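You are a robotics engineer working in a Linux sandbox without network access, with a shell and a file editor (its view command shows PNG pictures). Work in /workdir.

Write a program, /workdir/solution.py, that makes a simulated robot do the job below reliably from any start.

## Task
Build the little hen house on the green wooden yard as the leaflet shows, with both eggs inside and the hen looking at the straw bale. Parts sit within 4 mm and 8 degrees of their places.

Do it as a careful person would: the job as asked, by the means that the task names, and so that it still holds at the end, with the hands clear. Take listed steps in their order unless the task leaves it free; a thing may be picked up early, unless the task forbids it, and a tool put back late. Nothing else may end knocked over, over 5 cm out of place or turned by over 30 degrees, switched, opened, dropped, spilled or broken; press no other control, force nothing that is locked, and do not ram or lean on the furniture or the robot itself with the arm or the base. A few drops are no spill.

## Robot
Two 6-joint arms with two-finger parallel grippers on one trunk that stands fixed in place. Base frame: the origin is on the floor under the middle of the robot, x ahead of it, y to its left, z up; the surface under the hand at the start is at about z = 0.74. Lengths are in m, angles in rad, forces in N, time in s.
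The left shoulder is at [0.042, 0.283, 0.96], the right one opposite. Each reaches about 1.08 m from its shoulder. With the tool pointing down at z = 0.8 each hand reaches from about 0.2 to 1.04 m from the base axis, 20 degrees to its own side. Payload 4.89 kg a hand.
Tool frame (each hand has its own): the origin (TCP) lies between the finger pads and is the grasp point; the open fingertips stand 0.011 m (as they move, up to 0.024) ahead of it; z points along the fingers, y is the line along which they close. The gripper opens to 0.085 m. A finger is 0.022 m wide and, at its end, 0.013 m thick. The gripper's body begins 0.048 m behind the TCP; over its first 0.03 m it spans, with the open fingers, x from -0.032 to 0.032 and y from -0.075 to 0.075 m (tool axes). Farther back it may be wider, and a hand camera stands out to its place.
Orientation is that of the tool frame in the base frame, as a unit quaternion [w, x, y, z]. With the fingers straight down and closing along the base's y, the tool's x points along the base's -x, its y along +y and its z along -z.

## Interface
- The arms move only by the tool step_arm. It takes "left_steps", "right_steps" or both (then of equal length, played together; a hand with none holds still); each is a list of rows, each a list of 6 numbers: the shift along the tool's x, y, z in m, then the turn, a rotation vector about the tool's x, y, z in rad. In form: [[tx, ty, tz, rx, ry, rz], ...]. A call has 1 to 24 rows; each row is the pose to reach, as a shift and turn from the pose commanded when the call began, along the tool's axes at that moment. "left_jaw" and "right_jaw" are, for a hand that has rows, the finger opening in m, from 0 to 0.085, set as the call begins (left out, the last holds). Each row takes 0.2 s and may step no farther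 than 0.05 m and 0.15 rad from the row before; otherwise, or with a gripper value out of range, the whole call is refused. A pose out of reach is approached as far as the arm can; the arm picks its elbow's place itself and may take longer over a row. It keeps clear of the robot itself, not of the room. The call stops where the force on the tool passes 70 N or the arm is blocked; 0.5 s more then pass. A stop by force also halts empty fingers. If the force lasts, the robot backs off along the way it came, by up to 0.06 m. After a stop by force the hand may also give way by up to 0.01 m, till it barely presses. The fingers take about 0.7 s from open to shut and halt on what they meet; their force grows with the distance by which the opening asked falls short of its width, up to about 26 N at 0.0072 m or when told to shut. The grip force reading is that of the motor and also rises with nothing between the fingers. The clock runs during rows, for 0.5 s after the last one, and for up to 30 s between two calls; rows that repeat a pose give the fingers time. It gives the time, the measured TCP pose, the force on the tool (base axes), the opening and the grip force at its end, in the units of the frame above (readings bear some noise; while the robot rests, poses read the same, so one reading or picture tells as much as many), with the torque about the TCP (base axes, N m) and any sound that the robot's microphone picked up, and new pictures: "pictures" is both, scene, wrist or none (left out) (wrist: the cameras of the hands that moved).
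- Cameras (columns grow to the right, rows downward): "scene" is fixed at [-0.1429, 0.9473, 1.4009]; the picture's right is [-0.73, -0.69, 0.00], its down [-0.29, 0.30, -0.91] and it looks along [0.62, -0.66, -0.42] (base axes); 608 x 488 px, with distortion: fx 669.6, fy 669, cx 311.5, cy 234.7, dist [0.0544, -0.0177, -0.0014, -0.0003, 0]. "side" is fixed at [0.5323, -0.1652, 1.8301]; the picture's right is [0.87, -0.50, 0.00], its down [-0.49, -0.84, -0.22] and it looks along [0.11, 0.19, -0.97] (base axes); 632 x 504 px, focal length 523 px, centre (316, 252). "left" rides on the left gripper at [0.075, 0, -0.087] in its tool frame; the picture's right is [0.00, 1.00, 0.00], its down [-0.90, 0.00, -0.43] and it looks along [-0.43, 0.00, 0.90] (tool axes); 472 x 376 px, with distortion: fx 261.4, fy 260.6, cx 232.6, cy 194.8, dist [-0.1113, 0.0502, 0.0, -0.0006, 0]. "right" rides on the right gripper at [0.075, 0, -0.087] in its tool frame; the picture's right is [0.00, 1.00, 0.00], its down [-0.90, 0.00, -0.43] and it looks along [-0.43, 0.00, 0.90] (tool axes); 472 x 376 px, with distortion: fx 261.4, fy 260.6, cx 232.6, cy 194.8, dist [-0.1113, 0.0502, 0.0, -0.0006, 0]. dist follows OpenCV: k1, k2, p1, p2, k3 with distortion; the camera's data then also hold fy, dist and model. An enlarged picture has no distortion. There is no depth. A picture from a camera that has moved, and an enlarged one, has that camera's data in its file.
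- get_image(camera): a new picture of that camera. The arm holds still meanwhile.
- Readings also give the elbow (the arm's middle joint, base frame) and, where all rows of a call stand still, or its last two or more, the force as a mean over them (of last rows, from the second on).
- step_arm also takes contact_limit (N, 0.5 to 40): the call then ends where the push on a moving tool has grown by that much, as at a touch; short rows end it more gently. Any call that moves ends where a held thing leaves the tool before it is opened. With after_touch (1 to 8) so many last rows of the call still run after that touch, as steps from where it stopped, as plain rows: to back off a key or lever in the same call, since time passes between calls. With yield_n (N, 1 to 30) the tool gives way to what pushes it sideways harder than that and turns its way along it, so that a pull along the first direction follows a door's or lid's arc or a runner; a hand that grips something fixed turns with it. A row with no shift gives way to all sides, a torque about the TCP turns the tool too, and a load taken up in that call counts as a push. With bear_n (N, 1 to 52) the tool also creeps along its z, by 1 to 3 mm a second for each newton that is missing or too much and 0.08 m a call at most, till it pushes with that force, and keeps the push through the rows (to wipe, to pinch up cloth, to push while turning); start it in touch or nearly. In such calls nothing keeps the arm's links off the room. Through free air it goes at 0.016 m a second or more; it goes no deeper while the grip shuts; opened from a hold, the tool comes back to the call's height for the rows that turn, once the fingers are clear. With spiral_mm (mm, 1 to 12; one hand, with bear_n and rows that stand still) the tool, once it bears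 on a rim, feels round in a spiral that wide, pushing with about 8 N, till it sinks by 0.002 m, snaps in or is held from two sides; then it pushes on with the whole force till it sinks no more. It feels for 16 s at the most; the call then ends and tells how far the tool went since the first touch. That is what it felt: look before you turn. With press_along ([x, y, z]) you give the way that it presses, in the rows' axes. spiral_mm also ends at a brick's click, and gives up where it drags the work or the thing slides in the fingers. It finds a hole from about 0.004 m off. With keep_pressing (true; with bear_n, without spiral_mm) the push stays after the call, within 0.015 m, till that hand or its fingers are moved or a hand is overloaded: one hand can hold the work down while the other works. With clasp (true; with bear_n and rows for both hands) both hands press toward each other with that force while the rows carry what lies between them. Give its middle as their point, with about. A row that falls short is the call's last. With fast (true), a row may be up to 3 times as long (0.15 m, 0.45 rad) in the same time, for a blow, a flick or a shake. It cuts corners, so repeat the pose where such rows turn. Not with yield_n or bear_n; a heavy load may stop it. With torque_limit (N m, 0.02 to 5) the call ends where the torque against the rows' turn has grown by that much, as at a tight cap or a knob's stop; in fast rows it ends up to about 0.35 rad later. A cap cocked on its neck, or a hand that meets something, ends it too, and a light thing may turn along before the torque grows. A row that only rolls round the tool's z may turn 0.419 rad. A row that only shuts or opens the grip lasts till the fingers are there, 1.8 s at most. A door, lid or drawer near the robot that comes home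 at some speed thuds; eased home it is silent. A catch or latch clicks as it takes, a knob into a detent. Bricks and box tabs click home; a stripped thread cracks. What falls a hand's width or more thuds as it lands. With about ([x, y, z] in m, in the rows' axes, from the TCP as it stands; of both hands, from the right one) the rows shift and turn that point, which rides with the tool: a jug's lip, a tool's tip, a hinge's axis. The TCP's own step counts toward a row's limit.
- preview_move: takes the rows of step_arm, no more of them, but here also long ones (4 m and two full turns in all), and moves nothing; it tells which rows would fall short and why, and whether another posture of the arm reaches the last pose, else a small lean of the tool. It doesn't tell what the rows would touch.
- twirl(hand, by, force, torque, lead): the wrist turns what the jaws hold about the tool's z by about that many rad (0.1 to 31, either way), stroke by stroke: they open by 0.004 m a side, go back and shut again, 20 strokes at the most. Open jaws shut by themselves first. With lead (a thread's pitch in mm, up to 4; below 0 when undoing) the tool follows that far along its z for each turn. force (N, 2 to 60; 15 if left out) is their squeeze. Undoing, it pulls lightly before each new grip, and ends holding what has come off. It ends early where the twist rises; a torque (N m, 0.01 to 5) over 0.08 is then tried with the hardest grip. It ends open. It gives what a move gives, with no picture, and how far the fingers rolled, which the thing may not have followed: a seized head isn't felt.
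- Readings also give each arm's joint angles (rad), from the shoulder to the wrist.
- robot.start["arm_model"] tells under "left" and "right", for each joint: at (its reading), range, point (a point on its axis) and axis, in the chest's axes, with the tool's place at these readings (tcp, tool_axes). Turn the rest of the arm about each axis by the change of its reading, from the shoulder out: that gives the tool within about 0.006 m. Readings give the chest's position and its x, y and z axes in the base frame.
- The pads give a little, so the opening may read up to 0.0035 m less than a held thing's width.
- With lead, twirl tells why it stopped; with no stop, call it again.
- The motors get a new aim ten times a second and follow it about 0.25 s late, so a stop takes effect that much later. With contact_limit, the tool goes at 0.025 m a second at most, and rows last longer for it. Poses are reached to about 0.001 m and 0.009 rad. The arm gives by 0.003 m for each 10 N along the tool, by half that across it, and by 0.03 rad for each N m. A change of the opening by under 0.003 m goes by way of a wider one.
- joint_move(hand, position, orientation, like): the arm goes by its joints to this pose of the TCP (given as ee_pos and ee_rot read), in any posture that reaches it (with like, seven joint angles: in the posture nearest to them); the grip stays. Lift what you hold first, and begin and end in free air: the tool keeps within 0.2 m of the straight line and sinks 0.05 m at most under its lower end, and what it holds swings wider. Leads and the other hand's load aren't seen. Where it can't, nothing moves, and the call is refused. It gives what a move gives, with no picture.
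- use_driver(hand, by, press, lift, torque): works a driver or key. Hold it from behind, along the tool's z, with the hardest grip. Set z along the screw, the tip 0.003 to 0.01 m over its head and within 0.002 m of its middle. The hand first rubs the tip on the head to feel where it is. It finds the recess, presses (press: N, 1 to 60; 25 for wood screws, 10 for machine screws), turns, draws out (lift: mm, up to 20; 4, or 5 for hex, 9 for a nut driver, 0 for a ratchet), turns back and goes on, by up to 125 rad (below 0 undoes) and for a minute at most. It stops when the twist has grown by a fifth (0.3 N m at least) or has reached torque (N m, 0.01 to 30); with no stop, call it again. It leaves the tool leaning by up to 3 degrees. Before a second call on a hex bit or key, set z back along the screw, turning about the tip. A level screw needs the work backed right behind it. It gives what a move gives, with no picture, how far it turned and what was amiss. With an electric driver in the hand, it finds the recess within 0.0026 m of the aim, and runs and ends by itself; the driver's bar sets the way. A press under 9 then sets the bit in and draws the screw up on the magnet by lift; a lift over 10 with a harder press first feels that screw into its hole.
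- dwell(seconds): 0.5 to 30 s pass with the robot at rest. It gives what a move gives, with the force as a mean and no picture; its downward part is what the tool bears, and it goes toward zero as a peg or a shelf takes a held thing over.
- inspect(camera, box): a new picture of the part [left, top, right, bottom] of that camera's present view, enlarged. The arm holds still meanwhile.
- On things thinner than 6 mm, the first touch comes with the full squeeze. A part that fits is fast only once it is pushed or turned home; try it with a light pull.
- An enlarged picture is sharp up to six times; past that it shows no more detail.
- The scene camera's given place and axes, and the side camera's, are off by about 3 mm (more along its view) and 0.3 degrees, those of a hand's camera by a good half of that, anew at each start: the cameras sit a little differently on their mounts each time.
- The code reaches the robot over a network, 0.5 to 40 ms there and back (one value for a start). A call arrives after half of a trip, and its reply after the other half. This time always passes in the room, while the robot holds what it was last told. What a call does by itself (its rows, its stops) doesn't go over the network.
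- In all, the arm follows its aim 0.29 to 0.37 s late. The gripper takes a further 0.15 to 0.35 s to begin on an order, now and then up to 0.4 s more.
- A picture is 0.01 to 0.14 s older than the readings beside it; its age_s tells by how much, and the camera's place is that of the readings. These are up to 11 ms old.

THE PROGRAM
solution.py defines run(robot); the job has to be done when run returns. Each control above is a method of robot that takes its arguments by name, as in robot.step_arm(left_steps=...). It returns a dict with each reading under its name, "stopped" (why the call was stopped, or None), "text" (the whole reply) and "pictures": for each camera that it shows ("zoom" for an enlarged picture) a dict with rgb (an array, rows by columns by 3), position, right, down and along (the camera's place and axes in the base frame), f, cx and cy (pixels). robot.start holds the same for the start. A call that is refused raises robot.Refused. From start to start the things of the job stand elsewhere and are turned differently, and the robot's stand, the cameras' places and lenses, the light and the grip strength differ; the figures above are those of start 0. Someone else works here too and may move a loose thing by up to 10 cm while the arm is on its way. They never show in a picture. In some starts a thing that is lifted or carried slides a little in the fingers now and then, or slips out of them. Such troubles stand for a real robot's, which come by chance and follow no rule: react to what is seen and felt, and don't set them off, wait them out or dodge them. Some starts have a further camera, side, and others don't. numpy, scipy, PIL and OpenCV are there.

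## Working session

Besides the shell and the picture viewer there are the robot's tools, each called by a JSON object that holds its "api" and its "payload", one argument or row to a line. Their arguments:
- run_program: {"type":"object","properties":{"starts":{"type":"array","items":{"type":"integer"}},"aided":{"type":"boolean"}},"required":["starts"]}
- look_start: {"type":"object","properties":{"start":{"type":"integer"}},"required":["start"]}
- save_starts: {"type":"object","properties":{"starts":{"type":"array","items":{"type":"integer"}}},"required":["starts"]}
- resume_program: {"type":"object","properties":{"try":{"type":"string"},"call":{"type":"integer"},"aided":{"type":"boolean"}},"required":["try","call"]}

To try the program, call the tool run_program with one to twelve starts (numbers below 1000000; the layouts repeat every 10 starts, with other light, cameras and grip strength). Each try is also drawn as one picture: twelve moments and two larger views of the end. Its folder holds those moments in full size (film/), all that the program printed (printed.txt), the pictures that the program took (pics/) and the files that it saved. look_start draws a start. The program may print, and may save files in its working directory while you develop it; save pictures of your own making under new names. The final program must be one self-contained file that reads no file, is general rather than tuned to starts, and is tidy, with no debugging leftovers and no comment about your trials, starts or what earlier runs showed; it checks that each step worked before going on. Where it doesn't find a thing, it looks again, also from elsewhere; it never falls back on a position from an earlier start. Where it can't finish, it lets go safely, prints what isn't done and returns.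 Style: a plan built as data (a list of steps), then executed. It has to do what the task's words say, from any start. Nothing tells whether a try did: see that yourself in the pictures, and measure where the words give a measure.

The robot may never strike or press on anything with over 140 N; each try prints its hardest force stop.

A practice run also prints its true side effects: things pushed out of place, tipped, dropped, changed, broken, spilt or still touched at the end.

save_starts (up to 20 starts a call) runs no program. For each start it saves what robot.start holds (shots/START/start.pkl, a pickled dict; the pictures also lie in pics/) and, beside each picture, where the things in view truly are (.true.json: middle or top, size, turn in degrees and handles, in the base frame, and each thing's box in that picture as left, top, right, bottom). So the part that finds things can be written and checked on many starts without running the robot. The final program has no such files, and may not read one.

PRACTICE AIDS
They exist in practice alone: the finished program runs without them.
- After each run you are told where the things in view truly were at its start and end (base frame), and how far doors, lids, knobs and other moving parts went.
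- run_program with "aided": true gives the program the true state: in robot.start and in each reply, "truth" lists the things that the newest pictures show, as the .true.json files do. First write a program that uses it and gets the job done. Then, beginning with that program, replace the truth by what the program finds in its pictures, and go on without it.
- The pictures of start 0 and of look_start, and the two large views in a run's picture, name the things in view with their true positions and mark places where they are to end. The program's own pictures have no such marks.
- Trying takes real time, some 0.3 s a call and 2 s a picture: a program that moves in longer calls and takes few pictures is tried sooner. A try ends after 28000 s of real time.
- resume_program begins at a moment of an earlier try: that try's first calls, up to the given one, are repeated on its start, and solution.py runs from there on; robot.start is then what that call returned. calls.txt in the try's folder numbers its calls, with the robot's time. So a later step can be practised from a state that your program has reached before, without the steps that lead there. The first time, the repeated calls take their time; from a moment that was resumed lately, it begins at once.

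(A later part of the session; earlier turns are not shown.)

```bash
cd /workdir && ls -la . src dev && cat src/10_shapes.py
```

```text
.:
total 68
drwxr-xr-x  9 agent agent  4096 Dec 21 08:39 .
drwxr-xr-x 22 root  root   4096 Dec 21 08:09 ..
drwxr-xr-x  2 agent agent  4096 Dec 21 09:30 dev
drwxr-xr-x  2 agent agent  4096 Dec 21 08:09 pics
drwxr-xr-x 20 agent agent  4096 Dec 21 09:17 runs
drwxr-xr-x 22 agent agent  4096 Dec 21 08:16 shots
-rw-r--r--  1 agent agent 25196 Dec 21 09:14 solution.py
drwxr-xr-x  2 agent agent  4096 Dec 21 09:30 src
drwxr-xr-x  3 agent agent  4096 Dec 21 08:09 start0
drwxr-xr-x  2 agent agent  4096 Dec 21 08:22 v

dev:
total 23508
drwxr-xr-x 2 agent agent     4096 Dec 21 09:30 .
drwxr-xr-x 9 agent agent     4096 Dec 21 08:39 ..
-rw-r--r-- 1 agent agent     3023 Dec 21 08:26 base0.py
-rw-r--r-- 1 agent agent     1774 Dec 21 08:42 cal1.py
-rw-r--r-- 1 agent agent     2175 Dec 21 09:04 cal2.py
-rw-r--r-- 1 agent agent     2869 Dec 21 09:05 cal3.py
-rw-r--r-- 1 agent agent 24002715 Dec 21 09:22 colours.pkl
-rw-r--r-- 1 agent agent     3403 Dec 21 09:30 dv.py
-rw-r--r-- 1 agent agent     3136 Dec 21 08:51 e1.py
-rw-r--r-- 1 agent agent     1769 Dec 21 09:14 e2.py
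-rw-r--r-- 1 agent agent      640 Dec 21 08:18 mont.py
-rw-r--r-- 1 agent agent      457 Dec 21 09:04 mounts0.pkl
-rw-r--r-- 1 agent agent      953 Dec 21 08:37 plot.py
-rw-r--r-- 1 agent agent     1091 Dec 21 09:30 t1.py
-rw-r--r-- 1 agent agent      278 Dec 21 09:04 vane0.pkl
-rwxr-xr-x 1 agent agent       91 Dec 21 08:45 x.sh
-rw-r--r-- 1 agent agent      805 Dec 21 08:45 xtools.py

src:
total 60
drwxr-xr-x 2 agent agent  4096 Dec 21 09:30 .
drwxr-xr-x 9 agent agent  4096 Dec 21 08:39 ..
-rw-r--r-- 1 agent agent  9616 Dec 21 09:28 10_shapes.py
-rw-r--r-- 1 agent agent  7476 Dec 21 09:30 20_parts.py
-rw-r--r-- 1 agent agent 22621 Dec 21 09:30 30_vision.py
-rw-r--r-- 1 agent agent  6243 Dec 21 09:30 40_robot.py
"""Builds the hen house from the leaflet.

The parts are found by fitting their outlines to the hand cameras' pictures. Each step of PLAN takes one part,
measures how it lies in the fingers while the other hand watches, feels it into its place and checks it there.
"""
import functools
import itertools
from dataclasses import dataclass, field

import cv2
import numpy as np
from scipy.spatial import ConvexHull
from scipy.spatial.transform import Rotation

MM = 0.001
DEG = np.pi / 180
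X, Y, Z = np.eye(3)
GREEN, BLUE, GREY, WOOD, PINK, YELLOW, ORANGE, ANY = range(8)


# ---------------------------------------------------------------- poses

def pose(position=(0, 0, 0), rotation=np.eye(3)):
    matrix = np.eye(4)
    matrix[:3, :3], matrix[:3, 3] = rotation, position
    return matrix


def shift(x=0.0, y=0.0, z=0.0):
    return pose((x, y, z))


def shift_mm(x=0.0, y=0.0, z=0.0):
    return shift(x * MM, y * MM, z * MM)


def from_rotvec(vector):
    return Rotation.from_rotvec(vector).as_matrix()


def to_rotvec(rotation):
    return Rotation.from_matrix(rotation).as_rotvec()


def turn(axis, degrees):
    return pose(rotation=from_rotvec(axis * degrees * DEG))


def squared(matrix):
    """The pose with its axes made exactly square."""
    return pose(matrix[:3, 3], Rotation.from_matrix(matrix[:3, :3]).as_matrix())


def inverse(matrix):
    return pose(-matrix[:3, :3].T @ matrix[:3, 3], matrix[:3, :3].T)


def apply(matrix, points):
    return np.asarray(points) @ matrix[:3, :3].T + matrix[:3, 3]


def nudged(matrix, twist):
    """The pose shifted and turned about its own origin, along the base's axes."""
    return pose(matrix[:3, 3] + twist[:3], from_rotvec(twist[3:]) @ matrix[:3, :3])


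def difference(goal, matrix):
    """The twist that nudges a pose onto the goal."""
    return np.r_[goal[:3, 3] - matrix[:3, 3], to_rotvec(goal[:3, :3] @ matrix[:3, :3].T)]


def norm(vectors):
    return np.linalg.norm(vectors, axis=-1)


def unit(vectors):
    return vectors / np.maximum(norm(vectors), 1e-12)[..., None]


def heading(vector):
    return np.arctan2(vector[1], vector[0]) / DEG


def angle(one, other):
    return np.arccos(np.clip(one @ other, -1, 1)) / DEG


def swing(start, end):
    """The shortest turn that takes one direction to another, as a rotation vector."""
    return unit(np.cross(start, end)) * angle(start, end) * DEG


# ---------------------------------------------------------------- shapes

class Solid:
    """The convex hull of points given in mm, less any convex holes."""

    def __init__(self, points, colour=ANY, holes=()):
        points = np.asarray(points, float) * MM
        hull = ConvexHull(points)
        _, first, face = np.unique(hull.equations.round(6) + 0.0, axis=0, return_index=True, return_inverse=True)
        self.normals, self.offsets = hull.equations[first, :3], hull.equations[first, 3]
        self.corners, self.colour, self.holes = points[hull.vertices], colour, holes
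        self.low, self.high = points.min(0), points.max(0)
        self.centre, self.volume = (self.low + self.high) / 2, hull.volume
        self.radius = norm(points - self.centre).max()
        edges, sides = [], []
        for index, (triangle, neighbours) in enumerate(zip(hull.simplices, hull.neighbors)):
            for k, other in enumerate(neighbours):
                if face[index] < face[other]:
                    edges.append(points[np.delete(triangle, k)])
                    sides.append((face[index], face[other]))
        self.edges, self.sides = np.array(edges), np.array(sides)

    def span(self, origin, rays):
        """Where each ray enters and leaves the hull, and through which faces."""
        slope = rays @ self.normals.T
        slope[slope == 0] = 1e-12
        depth = -(self.normals @ origin + self.offsets) / slope
        entering, leaving = np.where(slope < 0, depth, -np.inf), np.where(slope > 0, depth, np.inf)
        return entering.max(1), leaving.min(1), entering.argmax(1), leaving.argmin(1)

    def cast(self, origin, rays):
        """The distance along each ray to the surface, and the surface's normal there."""
        near, far, face, _ = self.span(origin, rays)
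        normal = self.normals[face]
        for hole in self.holes:
            begin, end, _, wall = hole.span(origin, rays)
            inside = (begin <= near + 1e-6) & (near < end)
            near[inside], normal[inside] = end[inside], -hole.normals[wall[inside]]
        return np.where((near < far - 1e-6) & (near > 0), near, np.inf), normal

    def distance(self, points):
        """A lower bound on each point's distance from the solid, negative inside it."""
        distance = (self.normals @ points.T + self.offsets[:, None]).max(0)
        beside = norm(np.maximum(np.abs(points - self.centre) - (self.high - self.centre), 0))
        distance = np.where(beside > 0, np.maximum(distance, beside), distance)
        for hole in self.holes:
            walls = (self.corners @ hole.normals.T + hole.offsets).max(0) > 1e-6
            distance = np.maximum(distance, -(hole.normals[walls] @ points.T + hole.offsets[walls, None]).max(0))
        return distance


class Shape:
    """A rigid body made of solids; the first one has its main colour."""

    def __init__(self, *solids):
        self.solids, self.colour = solids, solids[0].colour
        self.corners = np.vstack([solid.corners for solid in solids])
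        self.centre = (self.corners.min(0) + self.corners.max(0)) / 2
        self.radius = norm(self.corners - self.centre).max()

    def wire(self):
        """Points along the edges."""
        edges = np.concatenate([piece.edges for solid in self.solids for piece in (solid, *solid.holes)])
        points = np.vstack([np.linspace(a, b, int(norm(b - a) / (3.5 * MM)) + 2) for a, b in edges])
        return points[np.unique((points / (2.5 * MM)).round(), axis=0, return_index=True)[1]]

    def distance(self, points):
        return np.min([solid.distance(points) for solid in self.solids], axis=0)

    def clearance(self, points, limit):
        """The least distance of the points from the shape, or the limit if they are all farther off."""
        points = points[norm(points - self.centre) < self.radius + limit]
        for solid in self.solids:
            near = np.all((points > solid.low - max(limit, 0)) & (points < solid.high + max(limit, 0)), axis=1)
            if near.any():
                limit = min(limit, solid.distance(points[near]).min())
        return limit


@dataclass(eq=False)
class Thing:
    shape: Shape
    pose: np.ndarray

    @property
    def centre(self):
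        return apply(self.pose, self.shape.centre)

    @property
    def corners(self):
        return apply(self.pose, self.shape.corners)


def gap(thing, others, limit):
    """The room between a thing and the nearest of some others, up to a limit."""
    for other in others:
        if limit > 0 and norm(thing.centre - other.centre) < thing.shape.radius + other.shape.radius + limit:
            relative = inverse(other.pose) @ thing.pose
            limit = other.shape.clearance(apply(relative, thing.shape.wire), limit)
            limit = thing.shape.clearance(apply(inverse(relative), other.shape.wire), limit)
    return limit


def cast(things, origin, rays):
    """For unit rays from one origin: distance, index of the thing hit (-1: none), its colour and normal."""
    depth, owner = np.full(len(rays), np.inf), np.full(len(rays), -1)
    colour, normal = np.full(len(rays), ANY), np.zeros((len(rays), 3))

    def passing(centre, radius, directions):
        return np.flatnonzero(centre @ centre - np.maximum(directions @ centre, 0) ** 2 < radius ** 2)

    for index, thing in enumerate(things):
        near = passing(thing.centre - origin, thing.shape.radius, rays)
        if not len(near):
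            continue
        start, directions = apply(inverse(thing.pose), origin), rays[near] @ thing.pose[:3, :3]
        for solid in thing.shape.solids:
            some = passing(solid.centre - start, solid.radius, directions)
            if len(some):
                distance, facing = solid.cast(start, directions[some])
                closer = distance < depth[near[some]]
                hit = near[some][closer]
                depth[hit], owner[hit], colour[hit] = distance[closer], index, solid.colour
                normal[hit] = facing[closer] @ thing.pose[:3, :3].T
    return depth, owner, colour, normal


def box(x, y, z):
    """The corners of a box; each extent is a range, or a width about zero."""
    return list(itertools.product(*[(-s / 2, s / 2) if np.isscalar(s) else s for s in (x, y, z)]))


def moved(points, x=0.0, y=0.0, z=0.0):
    return np.asarray(points, float) + (x, y, z)


def ring(a, b=None, sides=20):
    angles = np.arange(sides) * 2 * np.pi / sides
    return np.c_[a * np.cos(angles), (b or a) * np.sin(angles)]


def lathe(*profile, sides=20):
    """The points of a body turned about z, from (radius, height) pairs."""
    return np.vstack([np.c_[ring(radius, sides=sides), np.full(sides, height)] for radius, height in profile])


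def sheet(outline, thickness):
    """The points of an outline in x and z, given a thickness along y."""
    return [(x, y, z) for x, z in outline for y in (-thickness / 2, thickness / 2)]


def slab(length, width, heights, rounding):
    """The points of a box whose upright edges are rounded."""
    return [(a * (length / 2 - rounding) + x, b * (width / 2 - rounding) + y, z)
            for a in (-1, 1) for b in (-1, 1) for x, y in ring(rounding, sides=12) for z in heights]
```

```bash
cd /workdir && cat src/20_parts.py
```

```text
# ---------------------------------------------------------------- the kit, in mm

class Part(Shape):
    """A kind of part.

    pinches: where fingers can close on it, each as (direction, width, point midway between the pads);
    twins: the poses that lay the part onto itself; depth: how far it sinks into its place, in mm."""

    def __init__(self, name, *solids, pinches, twins, depth):
        super().__init__(*solids)
        self.name, self.pinches, self.twins, self.depth = name, pinches, twins, depth * MM


def about_z(count):
    return [turn(Z, 360 * k / count) for k in range(count)]


def either_way_up(height):
    return about_z(2) + [shift_mm(z=height) @ turn(axis, 180) for axis in (X, Y)]


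def wall(name, length, *features, holes=()):
    return Part(name, Solid(box(length, 4, (0, 79)), PINK, holes), *features,
                pinches=[(Y, 4, (0, 0, 0)), (Z, 79, (0, 0, 39.5))], twins=about_z(2), depth=81)


def disc(radius, height, thickness, colour):
    return Solid(sheet(ring(radius) + (0, height), thickness), colour)


CORNERS = list(itertools.product((-1, 1), repeat=2))
BOARD_TOP, TABLE_TOP = -25.5, -33.5

YARD = Shape(
    Solid(moved(slab(220, 240, (BOARD_TOP, 0), 6), -35), GREEN,
          [Solid(moved(box(18.7, 18.7, (-17, 0)), 50 * x, 60 * y)) for x, y in CORNERS]
          + [Solid(box(39, 69, (-5.5, 0))), Solid(moved(box(15, 20.9, (-14, 0)), -105, -60)),
             Solid(moved(box(29.2, 45.2, (-8, 0)), -105, 65))]),
    Solid(box((-143, -55), 40, (0, 0.1)), WOOD))
BRACKETS = Shape(*[Solid(moved(box(a, b, (BOARD_TOP, -15.5)), x * (119 - a / 2) - 35, y * (129 - b / 2)), WOOD)
                   for x, y in CORNERS for a, b in ((38, 8), (8, 38))])
GROUND = Shape(Solid(box((-165, 175), 840, (TABLE_TOP, BOARD_TOP))), Solid(box((-200, 500), 1800, (-80, TABLE_TOP))))
POST_RACK, WALL_RACK, TRAY = (Shape(Solid(box(*size, (0, 17)), GREY)) for size in ((285, 42), (160, 260), (128, 148)))
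LEAFLET = Shape(Solid(sheet([(0, 0), (150, 260), (160, 260), (160, -8), (5, -8)], 420), GREY))

NEST = Part(
    'nest', Solid(slab(38, 68, (0, 20), 2), ORANGE, [Solid(moved(lathe((12.3, 20), (12.3, 11)), 0, y)) for y in (-16, 16)]),
    pinches=[(X, 38, (0, 0, 0)), (Y, 68, (0, 0, 0)), (Z, 20, (0, 0, 10))], twins=about_z(2), depth=5.5)
EGG = Part(
    'egg', Solid(lathe((5.5, 0), (8.2, 1.6), (10.4, 4.2), (12, 8), (12.5, 12), (12, 17), (10.4, 22), (7.4, 27),
                       (4.2, 30.3), (1.5, 31.8), sides=16), GREY),
    pinches=[(X, 25, (0, 0, 0))], twins=about_z(16), depth=8)
POST = Part(
    'post', Solid(box(18, 18, (0, 17)), GREY), Solid(box(8.2, 8.2, (17, 98)), GREY),
    *[Solid(moved(box(6.5, 6.5, (17, 98)), 5.75 * x, 5.75 * y), GREY) for x, y in CORNERS],
    Solid(lathe((2.9, 98), (2.9, 104), (1.7, 107), sides=12), WOOD),
    pinches=[(X, 18, (0, 0, 0))], twins=about_z(4), depth=17)
PLAIN_WALL = wall('plain wall', 110)
WINDOW_WALL = wall('window wall', 90, disc(16, 52.5, 4.2, GREY), disc(12, 52.5, 4.4, ANY))
DOOR_WALL = wall('doorway wall', 110, Solid(box(56, 4, (0, 62)), GREY, [Solid(box(48, 4, (0, 58)))]),
                 holes=[Solid(box(56, 4, (0, 62)))])
FRAME = Part(
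    'ceiling frame',
    Solid(box(124, 144, (0, 10)), WOOD,
          [Solid(box(68, 88, (0, 10)))] + [Solid(moved(box(4.6, 61.3, (0, 10)), x)) for x in (-50, 50)]
          + [Solid(moved(lathe((3.7, 0), (3.7, 10), sides=12), 50 * x, 60 * y)) for x, y in CORNERS]),
    pinches=[(X, 28, (48, 0, 0)), (Y, 28, (0, 58, 0)), (Z, 10, (0, 0, 5))], twins=either_way_up(10), depth=9)
GABLE = Part(
    'gable', Solid(sheet([(-74, 0), (74, 0), (0, 50)], 4), YELLOW), Solid(box(60, 4, (-9, 0)), YELLOW), disc(8, 20, 4.2, GREY),
    pinches=[(Y, 4, (0, 0, 0)), (Z, 59, (0, 0, 20.5))], twins=about_z(2), depth=9)
ROOF = Part(
    'roof',
    *[Solid([(x, side * y, z) for x in (-72, 72) for y, z in ((0, 0), (86, -58), (88, -55), (0, 4.4))], BLUE) for side in (-1, 1)],
    Solid(box(144, 16, (-1, 24.5)), GREY, [Solid(lathe((3.4, 11.5), (3.4, 24.5), sides=12))]),
    Solid([(x, y, z) for x in (-46, 46) for y, z in ((0, 0), (20.7, -14), (-20.7, -14))], WOOD),
    pinches=[(Y, 16, (0, 0, 0)), (unit(np.array([0, 58, 86])), 3.6, (0, 0, 2.2))], twins=about_z(2), depth=14)
BALE = Part(
    'straw bale', Solid(box(27.7, 43.6, (0, 29.8)), YELLOW),
    pinches=[(X, 28, (0, 0, 0)), (Y, 44, (0, 0, 0)), (Z, 30, (0, 0, 15))], twins=either_way_up(29.8), depth=8)
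HEN = Part(
    'hen', Solid(sheet(ring(22.3, 16.3, 24) + (0, 33), 14), ORANGE), Solid(box(20, 14, (0, 18)), ORANGE),
    Solid(sheet([(-22, 34), (-29.3, 53.3), (-28.3, 56.3), (-20.3, 57.3), (-10, 43)], 14), ORANGE),
    Solid(sheet([(5.6, 45), (8.2, 59.3), (10.7, 62.3), (14.7, 63.6), (19.7, 62.8), (22.7, 60.3), (23.7, 56.3), (21.5, 36)], 14),
          ORANGE),
    Solid(sheet([(8.2, 62), (8.2, 67), (10.5, 69), (22, 69), (24.2, 67), (24.2, 62)], 5), ORANGE),
    Solid(sheet([(23, 51.7), (23, 58), (31, 54.5)], 5), YELLOW),
    pinches=[(Y, 14, (0, 0, 0)), (X, 45, (0, 0, 0))], twins=about_z(1), depth=14)
VANE = Part(
    'weather vane', Solid(lathe(*[(9 * np.cos(a), 9 * np.sin(a)) for a in np.linspace(-51, 80, 8) * DEG], sides=16), YELLOW),
    Solid(lathe((3, -7), (3, -16.5), (1.8, -19), sides=12), WOOD), Solid(lathe((2, 8), (2, 23), sides=12), YELLOW),
    Solid(box((-18, 14), 3, (21, 25)), YELLOW), Solid(sheet([(14, 16), (14, 30), (26, 23)], 3), YELLOW),
    Solid(sheet([(-26, 16), (-26, 30), (-17.5, 25), (-17.5, 21)], 3), YELLOW),
    pinches=[(Y, 3, (0, 0, 0))] + [(turn(Z, 22.5 * k)[:3, 0], 18, (0, 0, 0)) for k in range(8)], twins=about_z(1), depth=12)

# What each holder's slots can take, and how it stands there.
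SEATS = {
    POST_RACK: {POST: [shift_mm(x, 0, 4) for x in (-112.5, -37.5, 37.5, 112.5)]},
    WALL_RACK: {part: [shift_mm(0, y, z) for y in (-111, -67, -22, 22, 67, 111)]
                for part, z in ((DOOR_WALL, 4), (WINDOW_WALL, 4), (PLAIN_WALL, 4), (GABLE, 17.5))},
    TRAY: {EGG: [shift_mm(36 * x, 46 * y, 12) for x, y in CORNERS],
           HEN: [shift_mm(36 * x, 34 * y, 4) @ turn(Z, way) for x, y in CORNERS for way in (-90, 90)],
           VANE: [shift_mm(36 * x, 34 * y, 24) @ turn(Z, way) for x, y in CORNERS for way in (0, 90, 180, 270)]}}


def tip_depth(opening):
    """How far ahead of the TCP the fingertips stand."""
    return np.sqrt(0.0575 ** 2 - (opening / 2 - 0.0057) ** 2) - 0.033


@functools.lru_cache(maxsize=None)
def gripper(opening):
    """The hand in its tool frame, for an opening in whole mm."""
    pad, tip = opening / 2, tip_depth(opening * MM) / MM

    def pair(width, *outline):
        return [Solid([(x, side * y, z) for x in (-width / 2, width / 2) for y, z in outline]) for side in (-1, 1)]

    return Shape(
        *pair(22, (pad, tip), (pad + 7.5, tip), (pad + 13.5, tip - 6), (pad + 13.5, tip - 40), (pad, tip - 40)),
        *pair(30, (pad + 1, tip - 40), (pad + 15, tip - 38), (pad + 33, tip - 47), (pad + 33, tip - 57), (pad + 3, tip - 57)),
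        *pair(39, (pad + 2.5, tip - 46), (pad + 16, tip - 46), (21, -84), (7, -84)),
        *pair(26, (62, -35), (76, -35), (71, -95), (40, -92), (40, -78)),
        Solid(box(60, 46, (-102, -48)) + box(64, 84, (-102, -78))), Solid(lathe((39, -102), (39, -170), sides=12)),
        Solid(box((-57, -30), 36, (-124, -84))),
        Solid(box((62, 99), 36, (-118, -91)) + box((75, 90), 36, (-91, -84)) + box((35, 40), 12, (-128, -116))))


def hand_at(tool, opening):
    return Thing(gripper(int(np.clip(round(opening / MM), 0, 85))), tool)
```

```bash
cd /workdir && cat src/30_vision.py
```

```text
# ---------------------------------------------------------------- pictures

# Typical tints of each colour: (red - green, yellow - blue) as shares of the brightness.
TINTS = {GREEN: [(-0.13, 0.12), (-0.25, 0.2)], BLUE: [(-0.11, -0.14)], GREY: [(0.005, -0.015)],
         WOOD: [(0.03, 0.09), (0.08, 0.125), (0.095, 0.155)], PINK: [(0.14, 0.01), (0.19, 0.025)],
         YELLOW: [(0.02, 0.25), (0.085, 0.26), (0.11, 0.33)], ORANGE: [(0.165, 0.17), (0.18, 0.23), (0.25, 0.28), (0.36, 0.19)]}


def shade_table():
    """For each colour and tint number, how likely the tint is to be that colour. The last number stands for darkness."""
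    tints = np.array(list(itertools.product(np.linspace(-0.4, 0.6, 100), repeat=2)))
    apart = np.array([norm(tints[:, None] - TINTS[colour]).min(1) for colour in range(ANY)])
    weight = np.exp((apart.min(0) - apart) / 0.012)
    table = np.c_[weight / weight.sum(0), np.full(ANY, 0.45)]
    return np.vstack([table, np.ones(table.shape[1])]).astype(np.float32)


SHADES = shade_table()
DICE = np.random.default_rng(0)


def tint_numbers(rgb):
    red, green, blue = np.moveaxis(rgb, -1, 0)
    total = red + green + blue + 0.03
    a, b = (np.clip((v / total + 0.4) * 99 + 0.5, 0, 99).astype(np.int16) for v in (red - green, (red + green) / 2 - blue))
    return np.where(total < 0.3, 10000, 100 * a + b)


class View:
    """An undistorted picture, where it was taken from (the axes are right, down and along) and the hands at the time."""

    def __init__(self, picture, matrix, camera, hands=()):
        self.pose, self.camera, self.hands = matrix, camera, list(hands)
        self.f, self.middle = picture['f'], np.array([picture['cx'], picture['cy']]) - 0.5
        self.rgb = np.asarray(picture['rgb'], np.float32) / 255
        self.size = np.array(self.rgb.shape[1::-1])
        if picture.get('dist') is not None:
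            lens, plain = (np.array([[self.f, 0, self.middle[0]], [0, fy, self.middle[1]], [0, 0, 1]])
                           for fy in (picture['fy'], self.f))
            self.rgb = cv2.undistort(self.rgb, lens, np.array(picture['dist']), None, plain)
        self.rgb = cv2.GaussianBlur(self.rgb, (0, 0), 0.8)

    @property
    def eye(self):
        return self.pose[:3, 3]

    def scale(self, point):
        """Pixels per metre at a point."""
        return self.f / norm(point - self.eye)

    def project(self, points):
        local = (np.asarray(points) - self.eye) @ self.pose[:3, :3]
        return self.f * local[..., :2] / np.maximum(local[..., 2:], 1e-3) + self.middle

    def rays(self, pixels):
        flat = (np.asarray(pixels) - self.middle) / self.f
        return unit(np.concatenate([flat, np.ones_like(flat[..., :1])], -1)) @ self.pose[:3, :3].T

    def holds(self, pixels, border=0):
        return np.all((pixels >= border) & (pixels <= self.size - 1 - border), axis=-1)

    def sample(self, image, pixels):
        return cv2.remap(image, pixels.astype(np.float32), None, cv2.INTER_LINEAR, borderMode=cv2.BORDER_REPLICATE)

    def lookup(self, image, pixels):
        column, row = np.moveaxis(np.clip(pixels + 0.5, 0, self.size - 1).astype(int), -1, 0)
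        return image[row, column]

    def depths(self, things):
        """How far off the given things and the hands are at each pixel."""
        coarse = np.dstack(np.meshgrid(*[np.arange(1.5, length, 4) for length in self.size]))
        depth = cast(things + self.hands, self.eye, self.rays(coarse.reshape(-1, 2)))[0].reshape(coarse.shape[:2])
        return cv2.resize(np.minimum(depth, 9).astype(np.float32), tuple(self.size), interpolation=cv2.INTER_NEAREST)


def views_of(thing, views):
    return [view for view in views if view.holds(view.project(thing.centre), -0.5 * thing.shape.radius * view.scale(thing.centre))]


# ---------------------------------------------------------------- fitting outlines to pictures

def outline(thing, view, scene, count):
    """Points on a thing's visible edges, their normals in the picture, the colours on either side, and their spacing."""
    eye = apply(inverse(thing.pose), view.eye)
    segments = []
    for solid in thing.shape.solids:
        one, other = (solid.normals @ eye + solid.offsets > 0)[solid.sides.T]
        sharp = np.einsum('ij,ij->i', *solid.normals[solid.sides.T]) < 0.85
        segments += [solid.edges[(one != other) | (one & sharp)]] + [hole.edges for hole in solid.holes]
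    segments = apply(thing.pose, np.concatenate(segments))
    ends = view.project(segments)
    lengths = np.minimum(norm(ends[:, 1] - ends[:, 0]), 2000) + 1e-9
    total = np.cumsum(np.r_[lengths, 0])
    step = max(4.0, total[-1] / count)
    marks = np.arange(step / 2, total[-1], step)
    which = np.searchsorted(total, marks)
    share = ((total[which] - marks) / lengths[which])[:, None]
    points = segments[which, 0] * share + segments[which, 1] * (1 - share)
    normals = unit(ends[which, 1] - ends[which, 0]) @ np.array([[0.0, 1.0], [-1.0, 0.0]])
    inside = view.holds(view.project(points), 6)
    points, normals = points[inside], normals[inside]
    pixels, reach = view.project(points), norm(points - view.eye)
    rays = view.rays(np.vstack([pixels - 1.5 * normals, pixels + 1.5 * normals]))
    seen = cast([thing] + [other for other in scene if other is not thing] + view.hands, view.eye, rays)
    depth, owner, colour, facing = (a.reshape(2, len(points), *a.shape[1:]) for a in seen)
    behind, leeway = np.minimum(depth, 9) - reach, 1 * MM + 8 * reach / view.f
    own = (owner == 0) & (np.abs(behind) < leeway)
    hits = rays.reshape(facing.shape) * np.minimum(depth, 9)[..., None]
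    stepped = np.abs(((hits[0] - hits[1]) * facing).sum(2)).max(0) > 1.5 * MM
    differs = (colour[0] != colour[1]) | ((facing[0] * facing[1]).sum(1) < 0.85) | stepped
    keep = own.any(0) & (behind.min(0) > -leeway) & differs
    return points[keep], normals[keep], colour[:, keep], step


class Edges:
    """How well the picture matches each outline point of a thing, at each offset along the point's normal."""

    def __init__(self, thing, view, scene, search, count=700):
        self.thing, self.view, self.scale = thing, view, view.scale(thing.centre)
        self.points, self.normals, colours, self.spacing = outline(thing, view, scene, count)
        self.local = apply(inverse(view.pose), self.points)
        self.reach = int(np.clip(search * self.scale, 3, 70)) + 4
        self.offsets = np.arange(-self.reach, self.reach + 1)
        self.usable = len(self.points) >= 8
        if not self.usable:
            return
        along = self.normals[:, None, ::-1] * (1, -1)
        pixels = view.project(self.points)[:, None] + self.normals[:, None] * self.offsets[:, None]
        strip = sum(view.sample(view.rgb, pixels + along * k) for k in (-1.5, 0, 1.5)) / 3
        self.slope = norm(np.gradient(strip, axis=1)) / (strip.mean(2) + 0.25)
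        peak = (self.slope >= np.roll(self.slope, 1, 1)) & (self.slope > np.roll(self.slope, -1, 1))
        peak[:, :3] = peak[:, -3:] = False
        self.match = peak * view.holds(pixels) * self.slope ** 2 / (self.slope ** 2 + 0.035 ** 2)
        tints = tint_numbers(strip)
        for here, across, aside in ((colours[0], colours[1], 3), (colours[1], colours[0], -3)):
            beside = np.roll(tints, aside, 1)
            telling = (here == ANY) & ~np.isin(across, (GREY, WOOD, ANY))
            agreement = SHADES[here[:, None], beside] - 0.6 * telling[:, None] * SHADES[across[:, None], beside]
            self.match *= np.minimum(0.25 + 1.2 * agreement, 1)

    def motion(self, frame):
        """Pixels along each normal for a twist of the points, given in a frame."""
        flat = self.local[:, :2] / self.local[:, 2:]
        gradient = np.c_[self.normals, -(self.normals * flat).sum(1)] * self.view.f / self.local[:, 2:]
        gradient = gradient @ self.view.pose[:3, :3].T @ frame[:3, :3]
        return np.c_[gradient, np.cross(apply(inverse(frame), self.points), gradient)]

    def nearest(self, expected, spread):
        """The offset of the likeliest edge near the expected one, and how far it is to be trusted."""
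        likely = self.match / (1 + ((self.offsets - expected[:, None]) / spread) ** 2) ** 2
        rows, best = np.arange(len(likely)), np.clip(likely.argmax(1), 1, 2 * self.reach - 1)
        left, top, right = (self.slope[rows, best + k] for k in (-1, 0, 1))
        fine = np.clip(0.5 * (right - left) / np.maximum(2 * top - left - right, 1e-6), -0.5, 0.5)
        return self.offsets[best] + fine, likely[rows, best]

    def support(self, offsets, spread):
        """The summed match for each row of offsets, where an edge counts within about a spread of pixels."""
        width = max(spread, 1.0)
        blurred = self.match @ np.exp(-0.5 * ((self.offsets[:, None] - self.offsets) / width) ** 2)
        columns = np.clip(offsets + self.reach + 0.5, 0, 2 * self.reach).astype(int)
        return np.minimum(blurred, 1)[np.arange(len(self.points)), columns].sum(1)


@dataclass(eq=False)
class Unknown:
    """A pose to be found. It may differ from its first value by about `slack` along the axes of `frame`."""
    frame: np.ndarray
    slack: np.ndarray
    things: list = ()
    views: list = ()
    twist: np.ndarray = field(default_factory=lambda: np.zeros(6))

    def advance(self, step):
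        self.twist = self.twist + step
        change = pose(step[:3], from_rotvec(step[3:]))
        for thing in self.things:
            thing.pose = self.frame @ change @ inverse(self.frame) @ thing.pose
        for view in self.views:
            view.pose = view.pose @ change

    def motion(self, edges):
        if edges.thing in self.things:
            return edges.motion(self.frame)
        return -edges.motion(edges.view.pose) if edges.view in self.views else None


def slack(shifts, turns):
    """Likely errors, from mm and degrees."""
    return np.r_[np.broadcast_to(shifts, 3) * MM, np.broadcast_to(turns, 3) * DEG]


def edges_of(things, views, scene, search, count=700):
    every = (Edges(thing, view, scene, search, count) for thing in things for view in views_of(thing, views))
    return [edges for edges in every if edges.usable]


def fit(things, views, scene, unknowns, searches):
    """Adjusts the unknowns till the things' outlines lie on the pictures' edges; searches are in mm."""
    stiffness = np.concatenate([1 / unknown.slack ** 2 for unknown in unknowns])
    for search in searches:
        blocks = []
        for edges in edges_of(things, views, scene, 2 * search * MM):
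            motions = {k: motion for k, unknown in enumerate(unknowns) if (motion := unknown.motion(edges)) is not None}
            blocks.append((edges, [6 * k + i for k in motions for i in range(6)], np.hstack(list(motions.values()))))
        step, so_far = np.zeros(len(stiffness)), np.concatenate([unknown.twist for unknown in unknowns])
        for spread in search * MM * np.geomspace(1, 0.4, 6):
            normal, right = np.diag(stiffness), -stiffness * so_far
            for edges, columns, motion in blocks:
                width = max(spread * edges.scale, 1.0)
                offset, weight = edges.nearest(motion @ step[columns], width)
                weighted = motion.T * (weight / (1 + len(weight) / 60) / (0.3 + 0.25 * width ** 2))
                normal[np.ix_(columns, columns)] += weighted @ motion
                right[columns] += weighted @ offset
            step = np.linalg.solve(normal, right)
        for k, unknown in enumerate(unknowns):
            unknown.advance(step[6 * k:6 * k + 6])


def align(thing, views, scene, unknown):
    """Tries many twists within the unknown's slack, and takes the one under which most outline points meet edges."""
    span = unknown.slack[:3].max() + unknown.slack[3:].max() * thing.shape.radius * 0.6
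    strips = [(edges, edges.motion(unknown.frame)) for edges in edges_of([thing], views, scene, 2.5 * span, 250)]
    count = sum(len(edges.points) for edges, _ in strips) + 1
    twists = np.zeros((1, 6))
    for size in (1, 0.5, 0.25, 0.12):
        twists = np.vstack([twists, twists[DICE.integers(len(twists), size=700)] + DICE.normal(size=(700, 6)) * unknown.slack * size])
        score = sum(edges.support(twists @ motion.T, 0.3 * size * span * edges.scale) for edges, motion in strips) / count
        twists = twists[np.argsort(0.006 * norm(twists / unknown.slack) ** 2 - score)[:25]]
    unknown.advance(twists[0])


@dataclass
class Likeness:
    """share: from 0 to 1, how well the pictures bear a pose out; weight: the mm of outline for it, less those against."""
    share: float
    weight: float


def likeness(thing, views, scene):
    strips = edges_of([thing], views, scene, 2 * MM, 400)
    found = [edges.nearest(np.zeros(len(edges.points)), max(2.0, 0.8 * MM * edges.scale))[1] for edges in strips]
    if not found:
        return Likeness(0.0, 0.0)
    lengths = np.concatenate([np.full(len(edges.points), edges.spacing / edges.scale / MM) for edges in strips])
    colours, agreement = [], []
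    for edges in strips:
        corners = np.clip(edges.view.project(thing.corners), 0, edges.view.size - 1)
        pixels = DICE.uniform(corners.min(0), corners.max(0), (500, 2))
        others = [other for other in scene if other is not thing] + edges.view.hands
        _, owner, colour, _ = cast([thing] + others, edges.view.eye, edges.view.rays(pixels))
        colours += list(colour[owner == 0])
        agreement += list(SHADES[colour, tint_numbers(edges.view.lookup(edges.view.rgb, pixels))][owner == 0])
    colours, agreement, found = np.array(colours), np.array(agreement), np.concatenate(found)
    filled = min([(agreement[colours == c].sum() + 5) / ((colours == c).sum() + 5) / (0.85 if c == thing.shape.colour else 0.5)
                  for c in set(colours)] + [1])
    return Likeness(filled * found.sum() / (len(found) + 10), (filled * found - 0.35) @ lengths)


def measure(thing, views, scene, leeway, axes=np.eye(3)):
    """Corrects a thing's pose from pictures, by about the leeway along the axes at most, and tells how well it then fits."""
    unknown = Unknown(pose(thing.centre, axes), leeway, [thing])
    align(thing, views, scene, unknown)
    fit([thing], views, scene, [unknown], (1.5, 0.7))
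    return likeness(thing, views, scene)


# ---------------------------------------------------------------- searching pictures

def flat_guesses(shape, views, centre, extent, yaws):
    """Likely poses of a thing that stands level, from the rim of its face at the height of `centre`."""
    cell, body = 2.5 * MM, shape.solids[0]
    level = 0.0 if shape is LEAFLET else body.high[2]
    grid = centre + np.dstack(np.meshgrid(*[np.arange(-half, half, cell) for half in extent], [0]))
    ways = ring(1, sides=16)
    total, seen = np.zeros((16, *grid.shape[:2]), np.float32), np.full(grid.shape[:2], 0.3, np.float32)
    for view in views:
        pixels = view.project(grid)
        clear = view.holds(pixels, 4) & (view.lookup(view.depths([]), pixels) > 1)
        clear = cv2.erode(clear.astype(np.uint8), np.ones((5, 5)))
        flat = view.sample(cv2.GaussianBlur(view.rgb, (0, 0), 0.3 * cell * view.f / (view.eye[2] - centre[2])), pixels)
        down, right, _ = np.gradient(flat) / (flat.mean(2, keepdims=True) + 0.25)
        slopes = np.array([norm(right * x + down * y) for x, y in ways[:8]])
        slopes = np.maximum(slopes - np.roll(slopes, 4, 0), 0)
        shade = SHADES[shape.colour, tint_numbers(flat)]
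        for k, step in enumerate((2 * ways[:, ::-1]).round().astype(int)):
            inner, outer = np.roll(shade, step, (0, 1)), np.roll(shade, -step, (0, 1))
            total[k] += clear * slopes[k % 8] / (slopes[k % 8] + 0.1) * inner * (1 - outer * (shape.colour != WOOD))
        seen += clear
    evidence = [cv2.GaussianBlur(layer / seen, (0, 0), 0.9) for layer in total]
    rim = []
    for piece in (body, *body.holes):
        for a, b in piece.edges[np.all(np.abs(piece.edges[..., 2] - level) < 1e-6, axis=1)]:
            outward = unit(np.cross(b - a, Z))
            outward *= np.sign(outward @ (a - piece.centre)) * (1 if piece is body else -1)
            count = int(norm(b - a) / (12 * MM))
            rim += [(a + (b - a) * (k + 0.5) / count, outward) for k in range(count)]
    points, normals = np.array(rim).transpose(1, 0, 2)
    border = int(shape.radius / cell) + 2
    evidence, (height, width), peaks = np.pad(evidence, ((0, 0), (border, border), (border, border))), seen.shape, []
    for yaw in yaws:
        steps = (apply(turn(Z, yaw), points) / cell).round().astype(int) + border
        layers = ((heading(normals.T) + yaw) / 22.5).round().astype(int) % 16
        score = sum(evidence[k, y:y + height, x:x + width] for k, (x, y, _) in zip(layers, steps))
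        for _ in range(3):
            row, column = np.unravel_index(score.argmax(), score.shape)
            peaks.append((-score[row, column], pose(grid[row, column] - level * Z) @ turn(Z, yaw)))
            cv2.circle(score, (int(column), int(row)), 12, 0, -1)
    return distinct([matrix for _, matrix in sorted(peaks, key=lambda peak: peak[0])], 25 * MM, 15, 4)


def distinct(poses, distance, degrees, count, twins=(np.eye(4),)):
    """The first few of the poses that differ from each other."""
    kept, copies = [], np.zeros((0, 4, 4))
    for matrix in poses:
        cosines = (np.einsum('kij,ij->k', copies[:, :3, :3], matrix[:3, :3]) - 1) / 2
        if not np.any((norm(copies[:, :3, 3] - matrix[:3, 3]) < distance) & (cosines > np.cos(degrees * DEG))):
            kept.append(matrix)
            copies = np.vstack([copies, matrix @ np.array(twins)])
            if len(kept) == count:
                break
    return kept


class Blots:
    """The patches of a colour in a view that the known things don't account for."""

    def __init__(self, view, colour, scene):
        self.view, self.depth = view, view.depths(scene)
        alike = [thing for thing in scene if any(solid.colour == colour for solid in thing.shape.solids)]
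        known = cv2.dilate((view.depths(alike) < 9).astype(np.uint8), np.ones((5, 5))) > 0
        coloured = SHADES[colour, tint_numbers(view.rgb)] > 0.5
        self.mask = coloured & ~known
        self.distance = cv2.distanceTransform((~self.mask).astype(np.uint8), cv2.DIST_L2, 3)
        self.unsure = coloured & known

    def misfit(self, points, tolerance):
        """From 0 where a point falls on a patch to 1 where it is well off; 0.5 where the view can't tell."""
        pixels, reach = self.view.project(points), norm(points - self.view.eye)
        hidden = ~self.view.holds(pixels) | (self.view.lookup(self.depth, pixels) < reach - 5 * MM)
        off = np.minimum(self.view.lookup(self.distance, pixels) * reach / self.view.f / tolerance, 1)
        return np.where(hidden | self.view.lookup(self.unsure, pixels), np.minimum(off, 0.5), off)

    def spill(self, points):
        """For each set of points, how much of the colour lies just outside their outline."""
        pixels, ways = self.view.project(points), ring(1, sides=8)
        extreme = np.take_along_axis(pixels, (pixels @ ways.T).argmax(1)[..., None], 1)
        beyond = extreme + ways * 4 * MM * self.view.scale(points[:, 0])[:, None, None]
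        return (self.view.lookup(self.mask, beyond) & self.view.holds(beyond)).mean(1)


def spread_out(points, count):
    """Some of the points, as far from each other as may be."""
    chosen, apart = [], norm(points - points.mean(0))
    for _ in range(min(count, len(points))):
        chosen.append(points[apart.argmax()])
        apart = np.minimum(apart, norm(points - chosen[-1])) if len(chosen) > 1 else norm(points - chosen[-1])
    return np.array(chosen)


def colour_spots(part, blots, centre, extent):
    """Places around `centre`, which is at the table's height, where the views agree on the part's colour."""
    points = []
    for blot in blots:
        pixels = np.argwhere(blot.mask)[:, ::-1]
        if len(pixels):
            rays = blot.view.rays(pixels[DICE.integers(len(pixels), size=min(len(pixels) // 2, 3000))])
            heights = centre[2] + np.minimum(DICE.exponential(0.03, len(rays)), 0.2)
            points += list(blot.view.eye + rays * ((heights - blot.view.eye[2]) / np.minimum(rays[:, 2], -0.05))[:, None])
    points = np.reshape(points, (-1, 3))
    points = points[np.all(np.abs(points - centre)[:, :2] < extent, axis=1)]
    misfits = np.array([blot.misfit(points, 3 * MM) for blot in blots])
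    points = points[(misfits == 1).sum(0) <= 0.3 * (misfits < 0.5).sum(0)]
    spots = []
    while len(points) >= 5 and len(spots) < 8:
        trial = points[DICE.integers(len(points), size=40)]
        near = norm(points - trial[:, None]) < 1.2 * part.radius
        spots.append(points[near[near.sum(1).argmax()]])
        points = points[norm(points - spots[-1].mean(0)) > 1.3 * part.radius]
    return [spot for spot in spots if len(spot) >= 5]


def colour_guesses(part, blots, spot, floor):
    """Likely poses of a part, lying in any way, that cover a spot of its colour."""
    probes = spread_out(np.vstack([Shape(solid).wire for solid in part.solids if solid.colour == part.colour]), 32) - part.centre
    blots = [blot for blot in blots if blot.view.holds(blot.view.project(spot.mean(0)))]
    turns = Rotation.random(4000, random_state=DICE).as_matrix()
    centres = (spot[DICE.integers(len(spot), size=4000)] + spot.mean(0)) / 2 + DICE.normal(size=(4000, 3)) * 0.1 * part.radius
    for size in (1, 0.7, 0.5, 0.35, 0.25, 0.15, 0.1, 0.0):
        points = centres[:, None] + probes @ turns.transpose(0, 2, 1)
        tolerance = 2 * MM + 0.3 * size * part.radius
        cost = sum(blot.misfit(points, tolerance).mean(1) + 0.5 * blot.spill(points) for blot in blots) / max(len(blots), 1)
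        height = points[..., 2].min(1) - floor
        cost = cost + 20 * np.maximum(-height, 0) + 1.5 * np.maximum(height - 0.01, 0)
        best = [pose(centres[k], turns[k]) for k in np.argsort(cost)[:300]]
        best = np.array(distinct(best, 0.2 * part.radius, 20, 40, [turn_only(twin) for twin in part.twins]))
        if size:
            parents = np.r_[np.arange(len(best)), DICE.integers(len(best), size=1200)]
            twists = DICE.normal(size=(len(parents), 6)) * size * np.repeat([0.15 * part.radius, 0.25], 3)
            twists[:len(best)] = 0
            centres, turns = best[parents, :3, 3] + twists[:, :3], from_rotvec(twists[:, 3:]) @ best[parents, :3, :3]
    return [matrix @ shift(*-part.centre) for matrix in best[:5]]


def turn_only(matrix):
    return pose(rotation=matrix[:3, :3])
```

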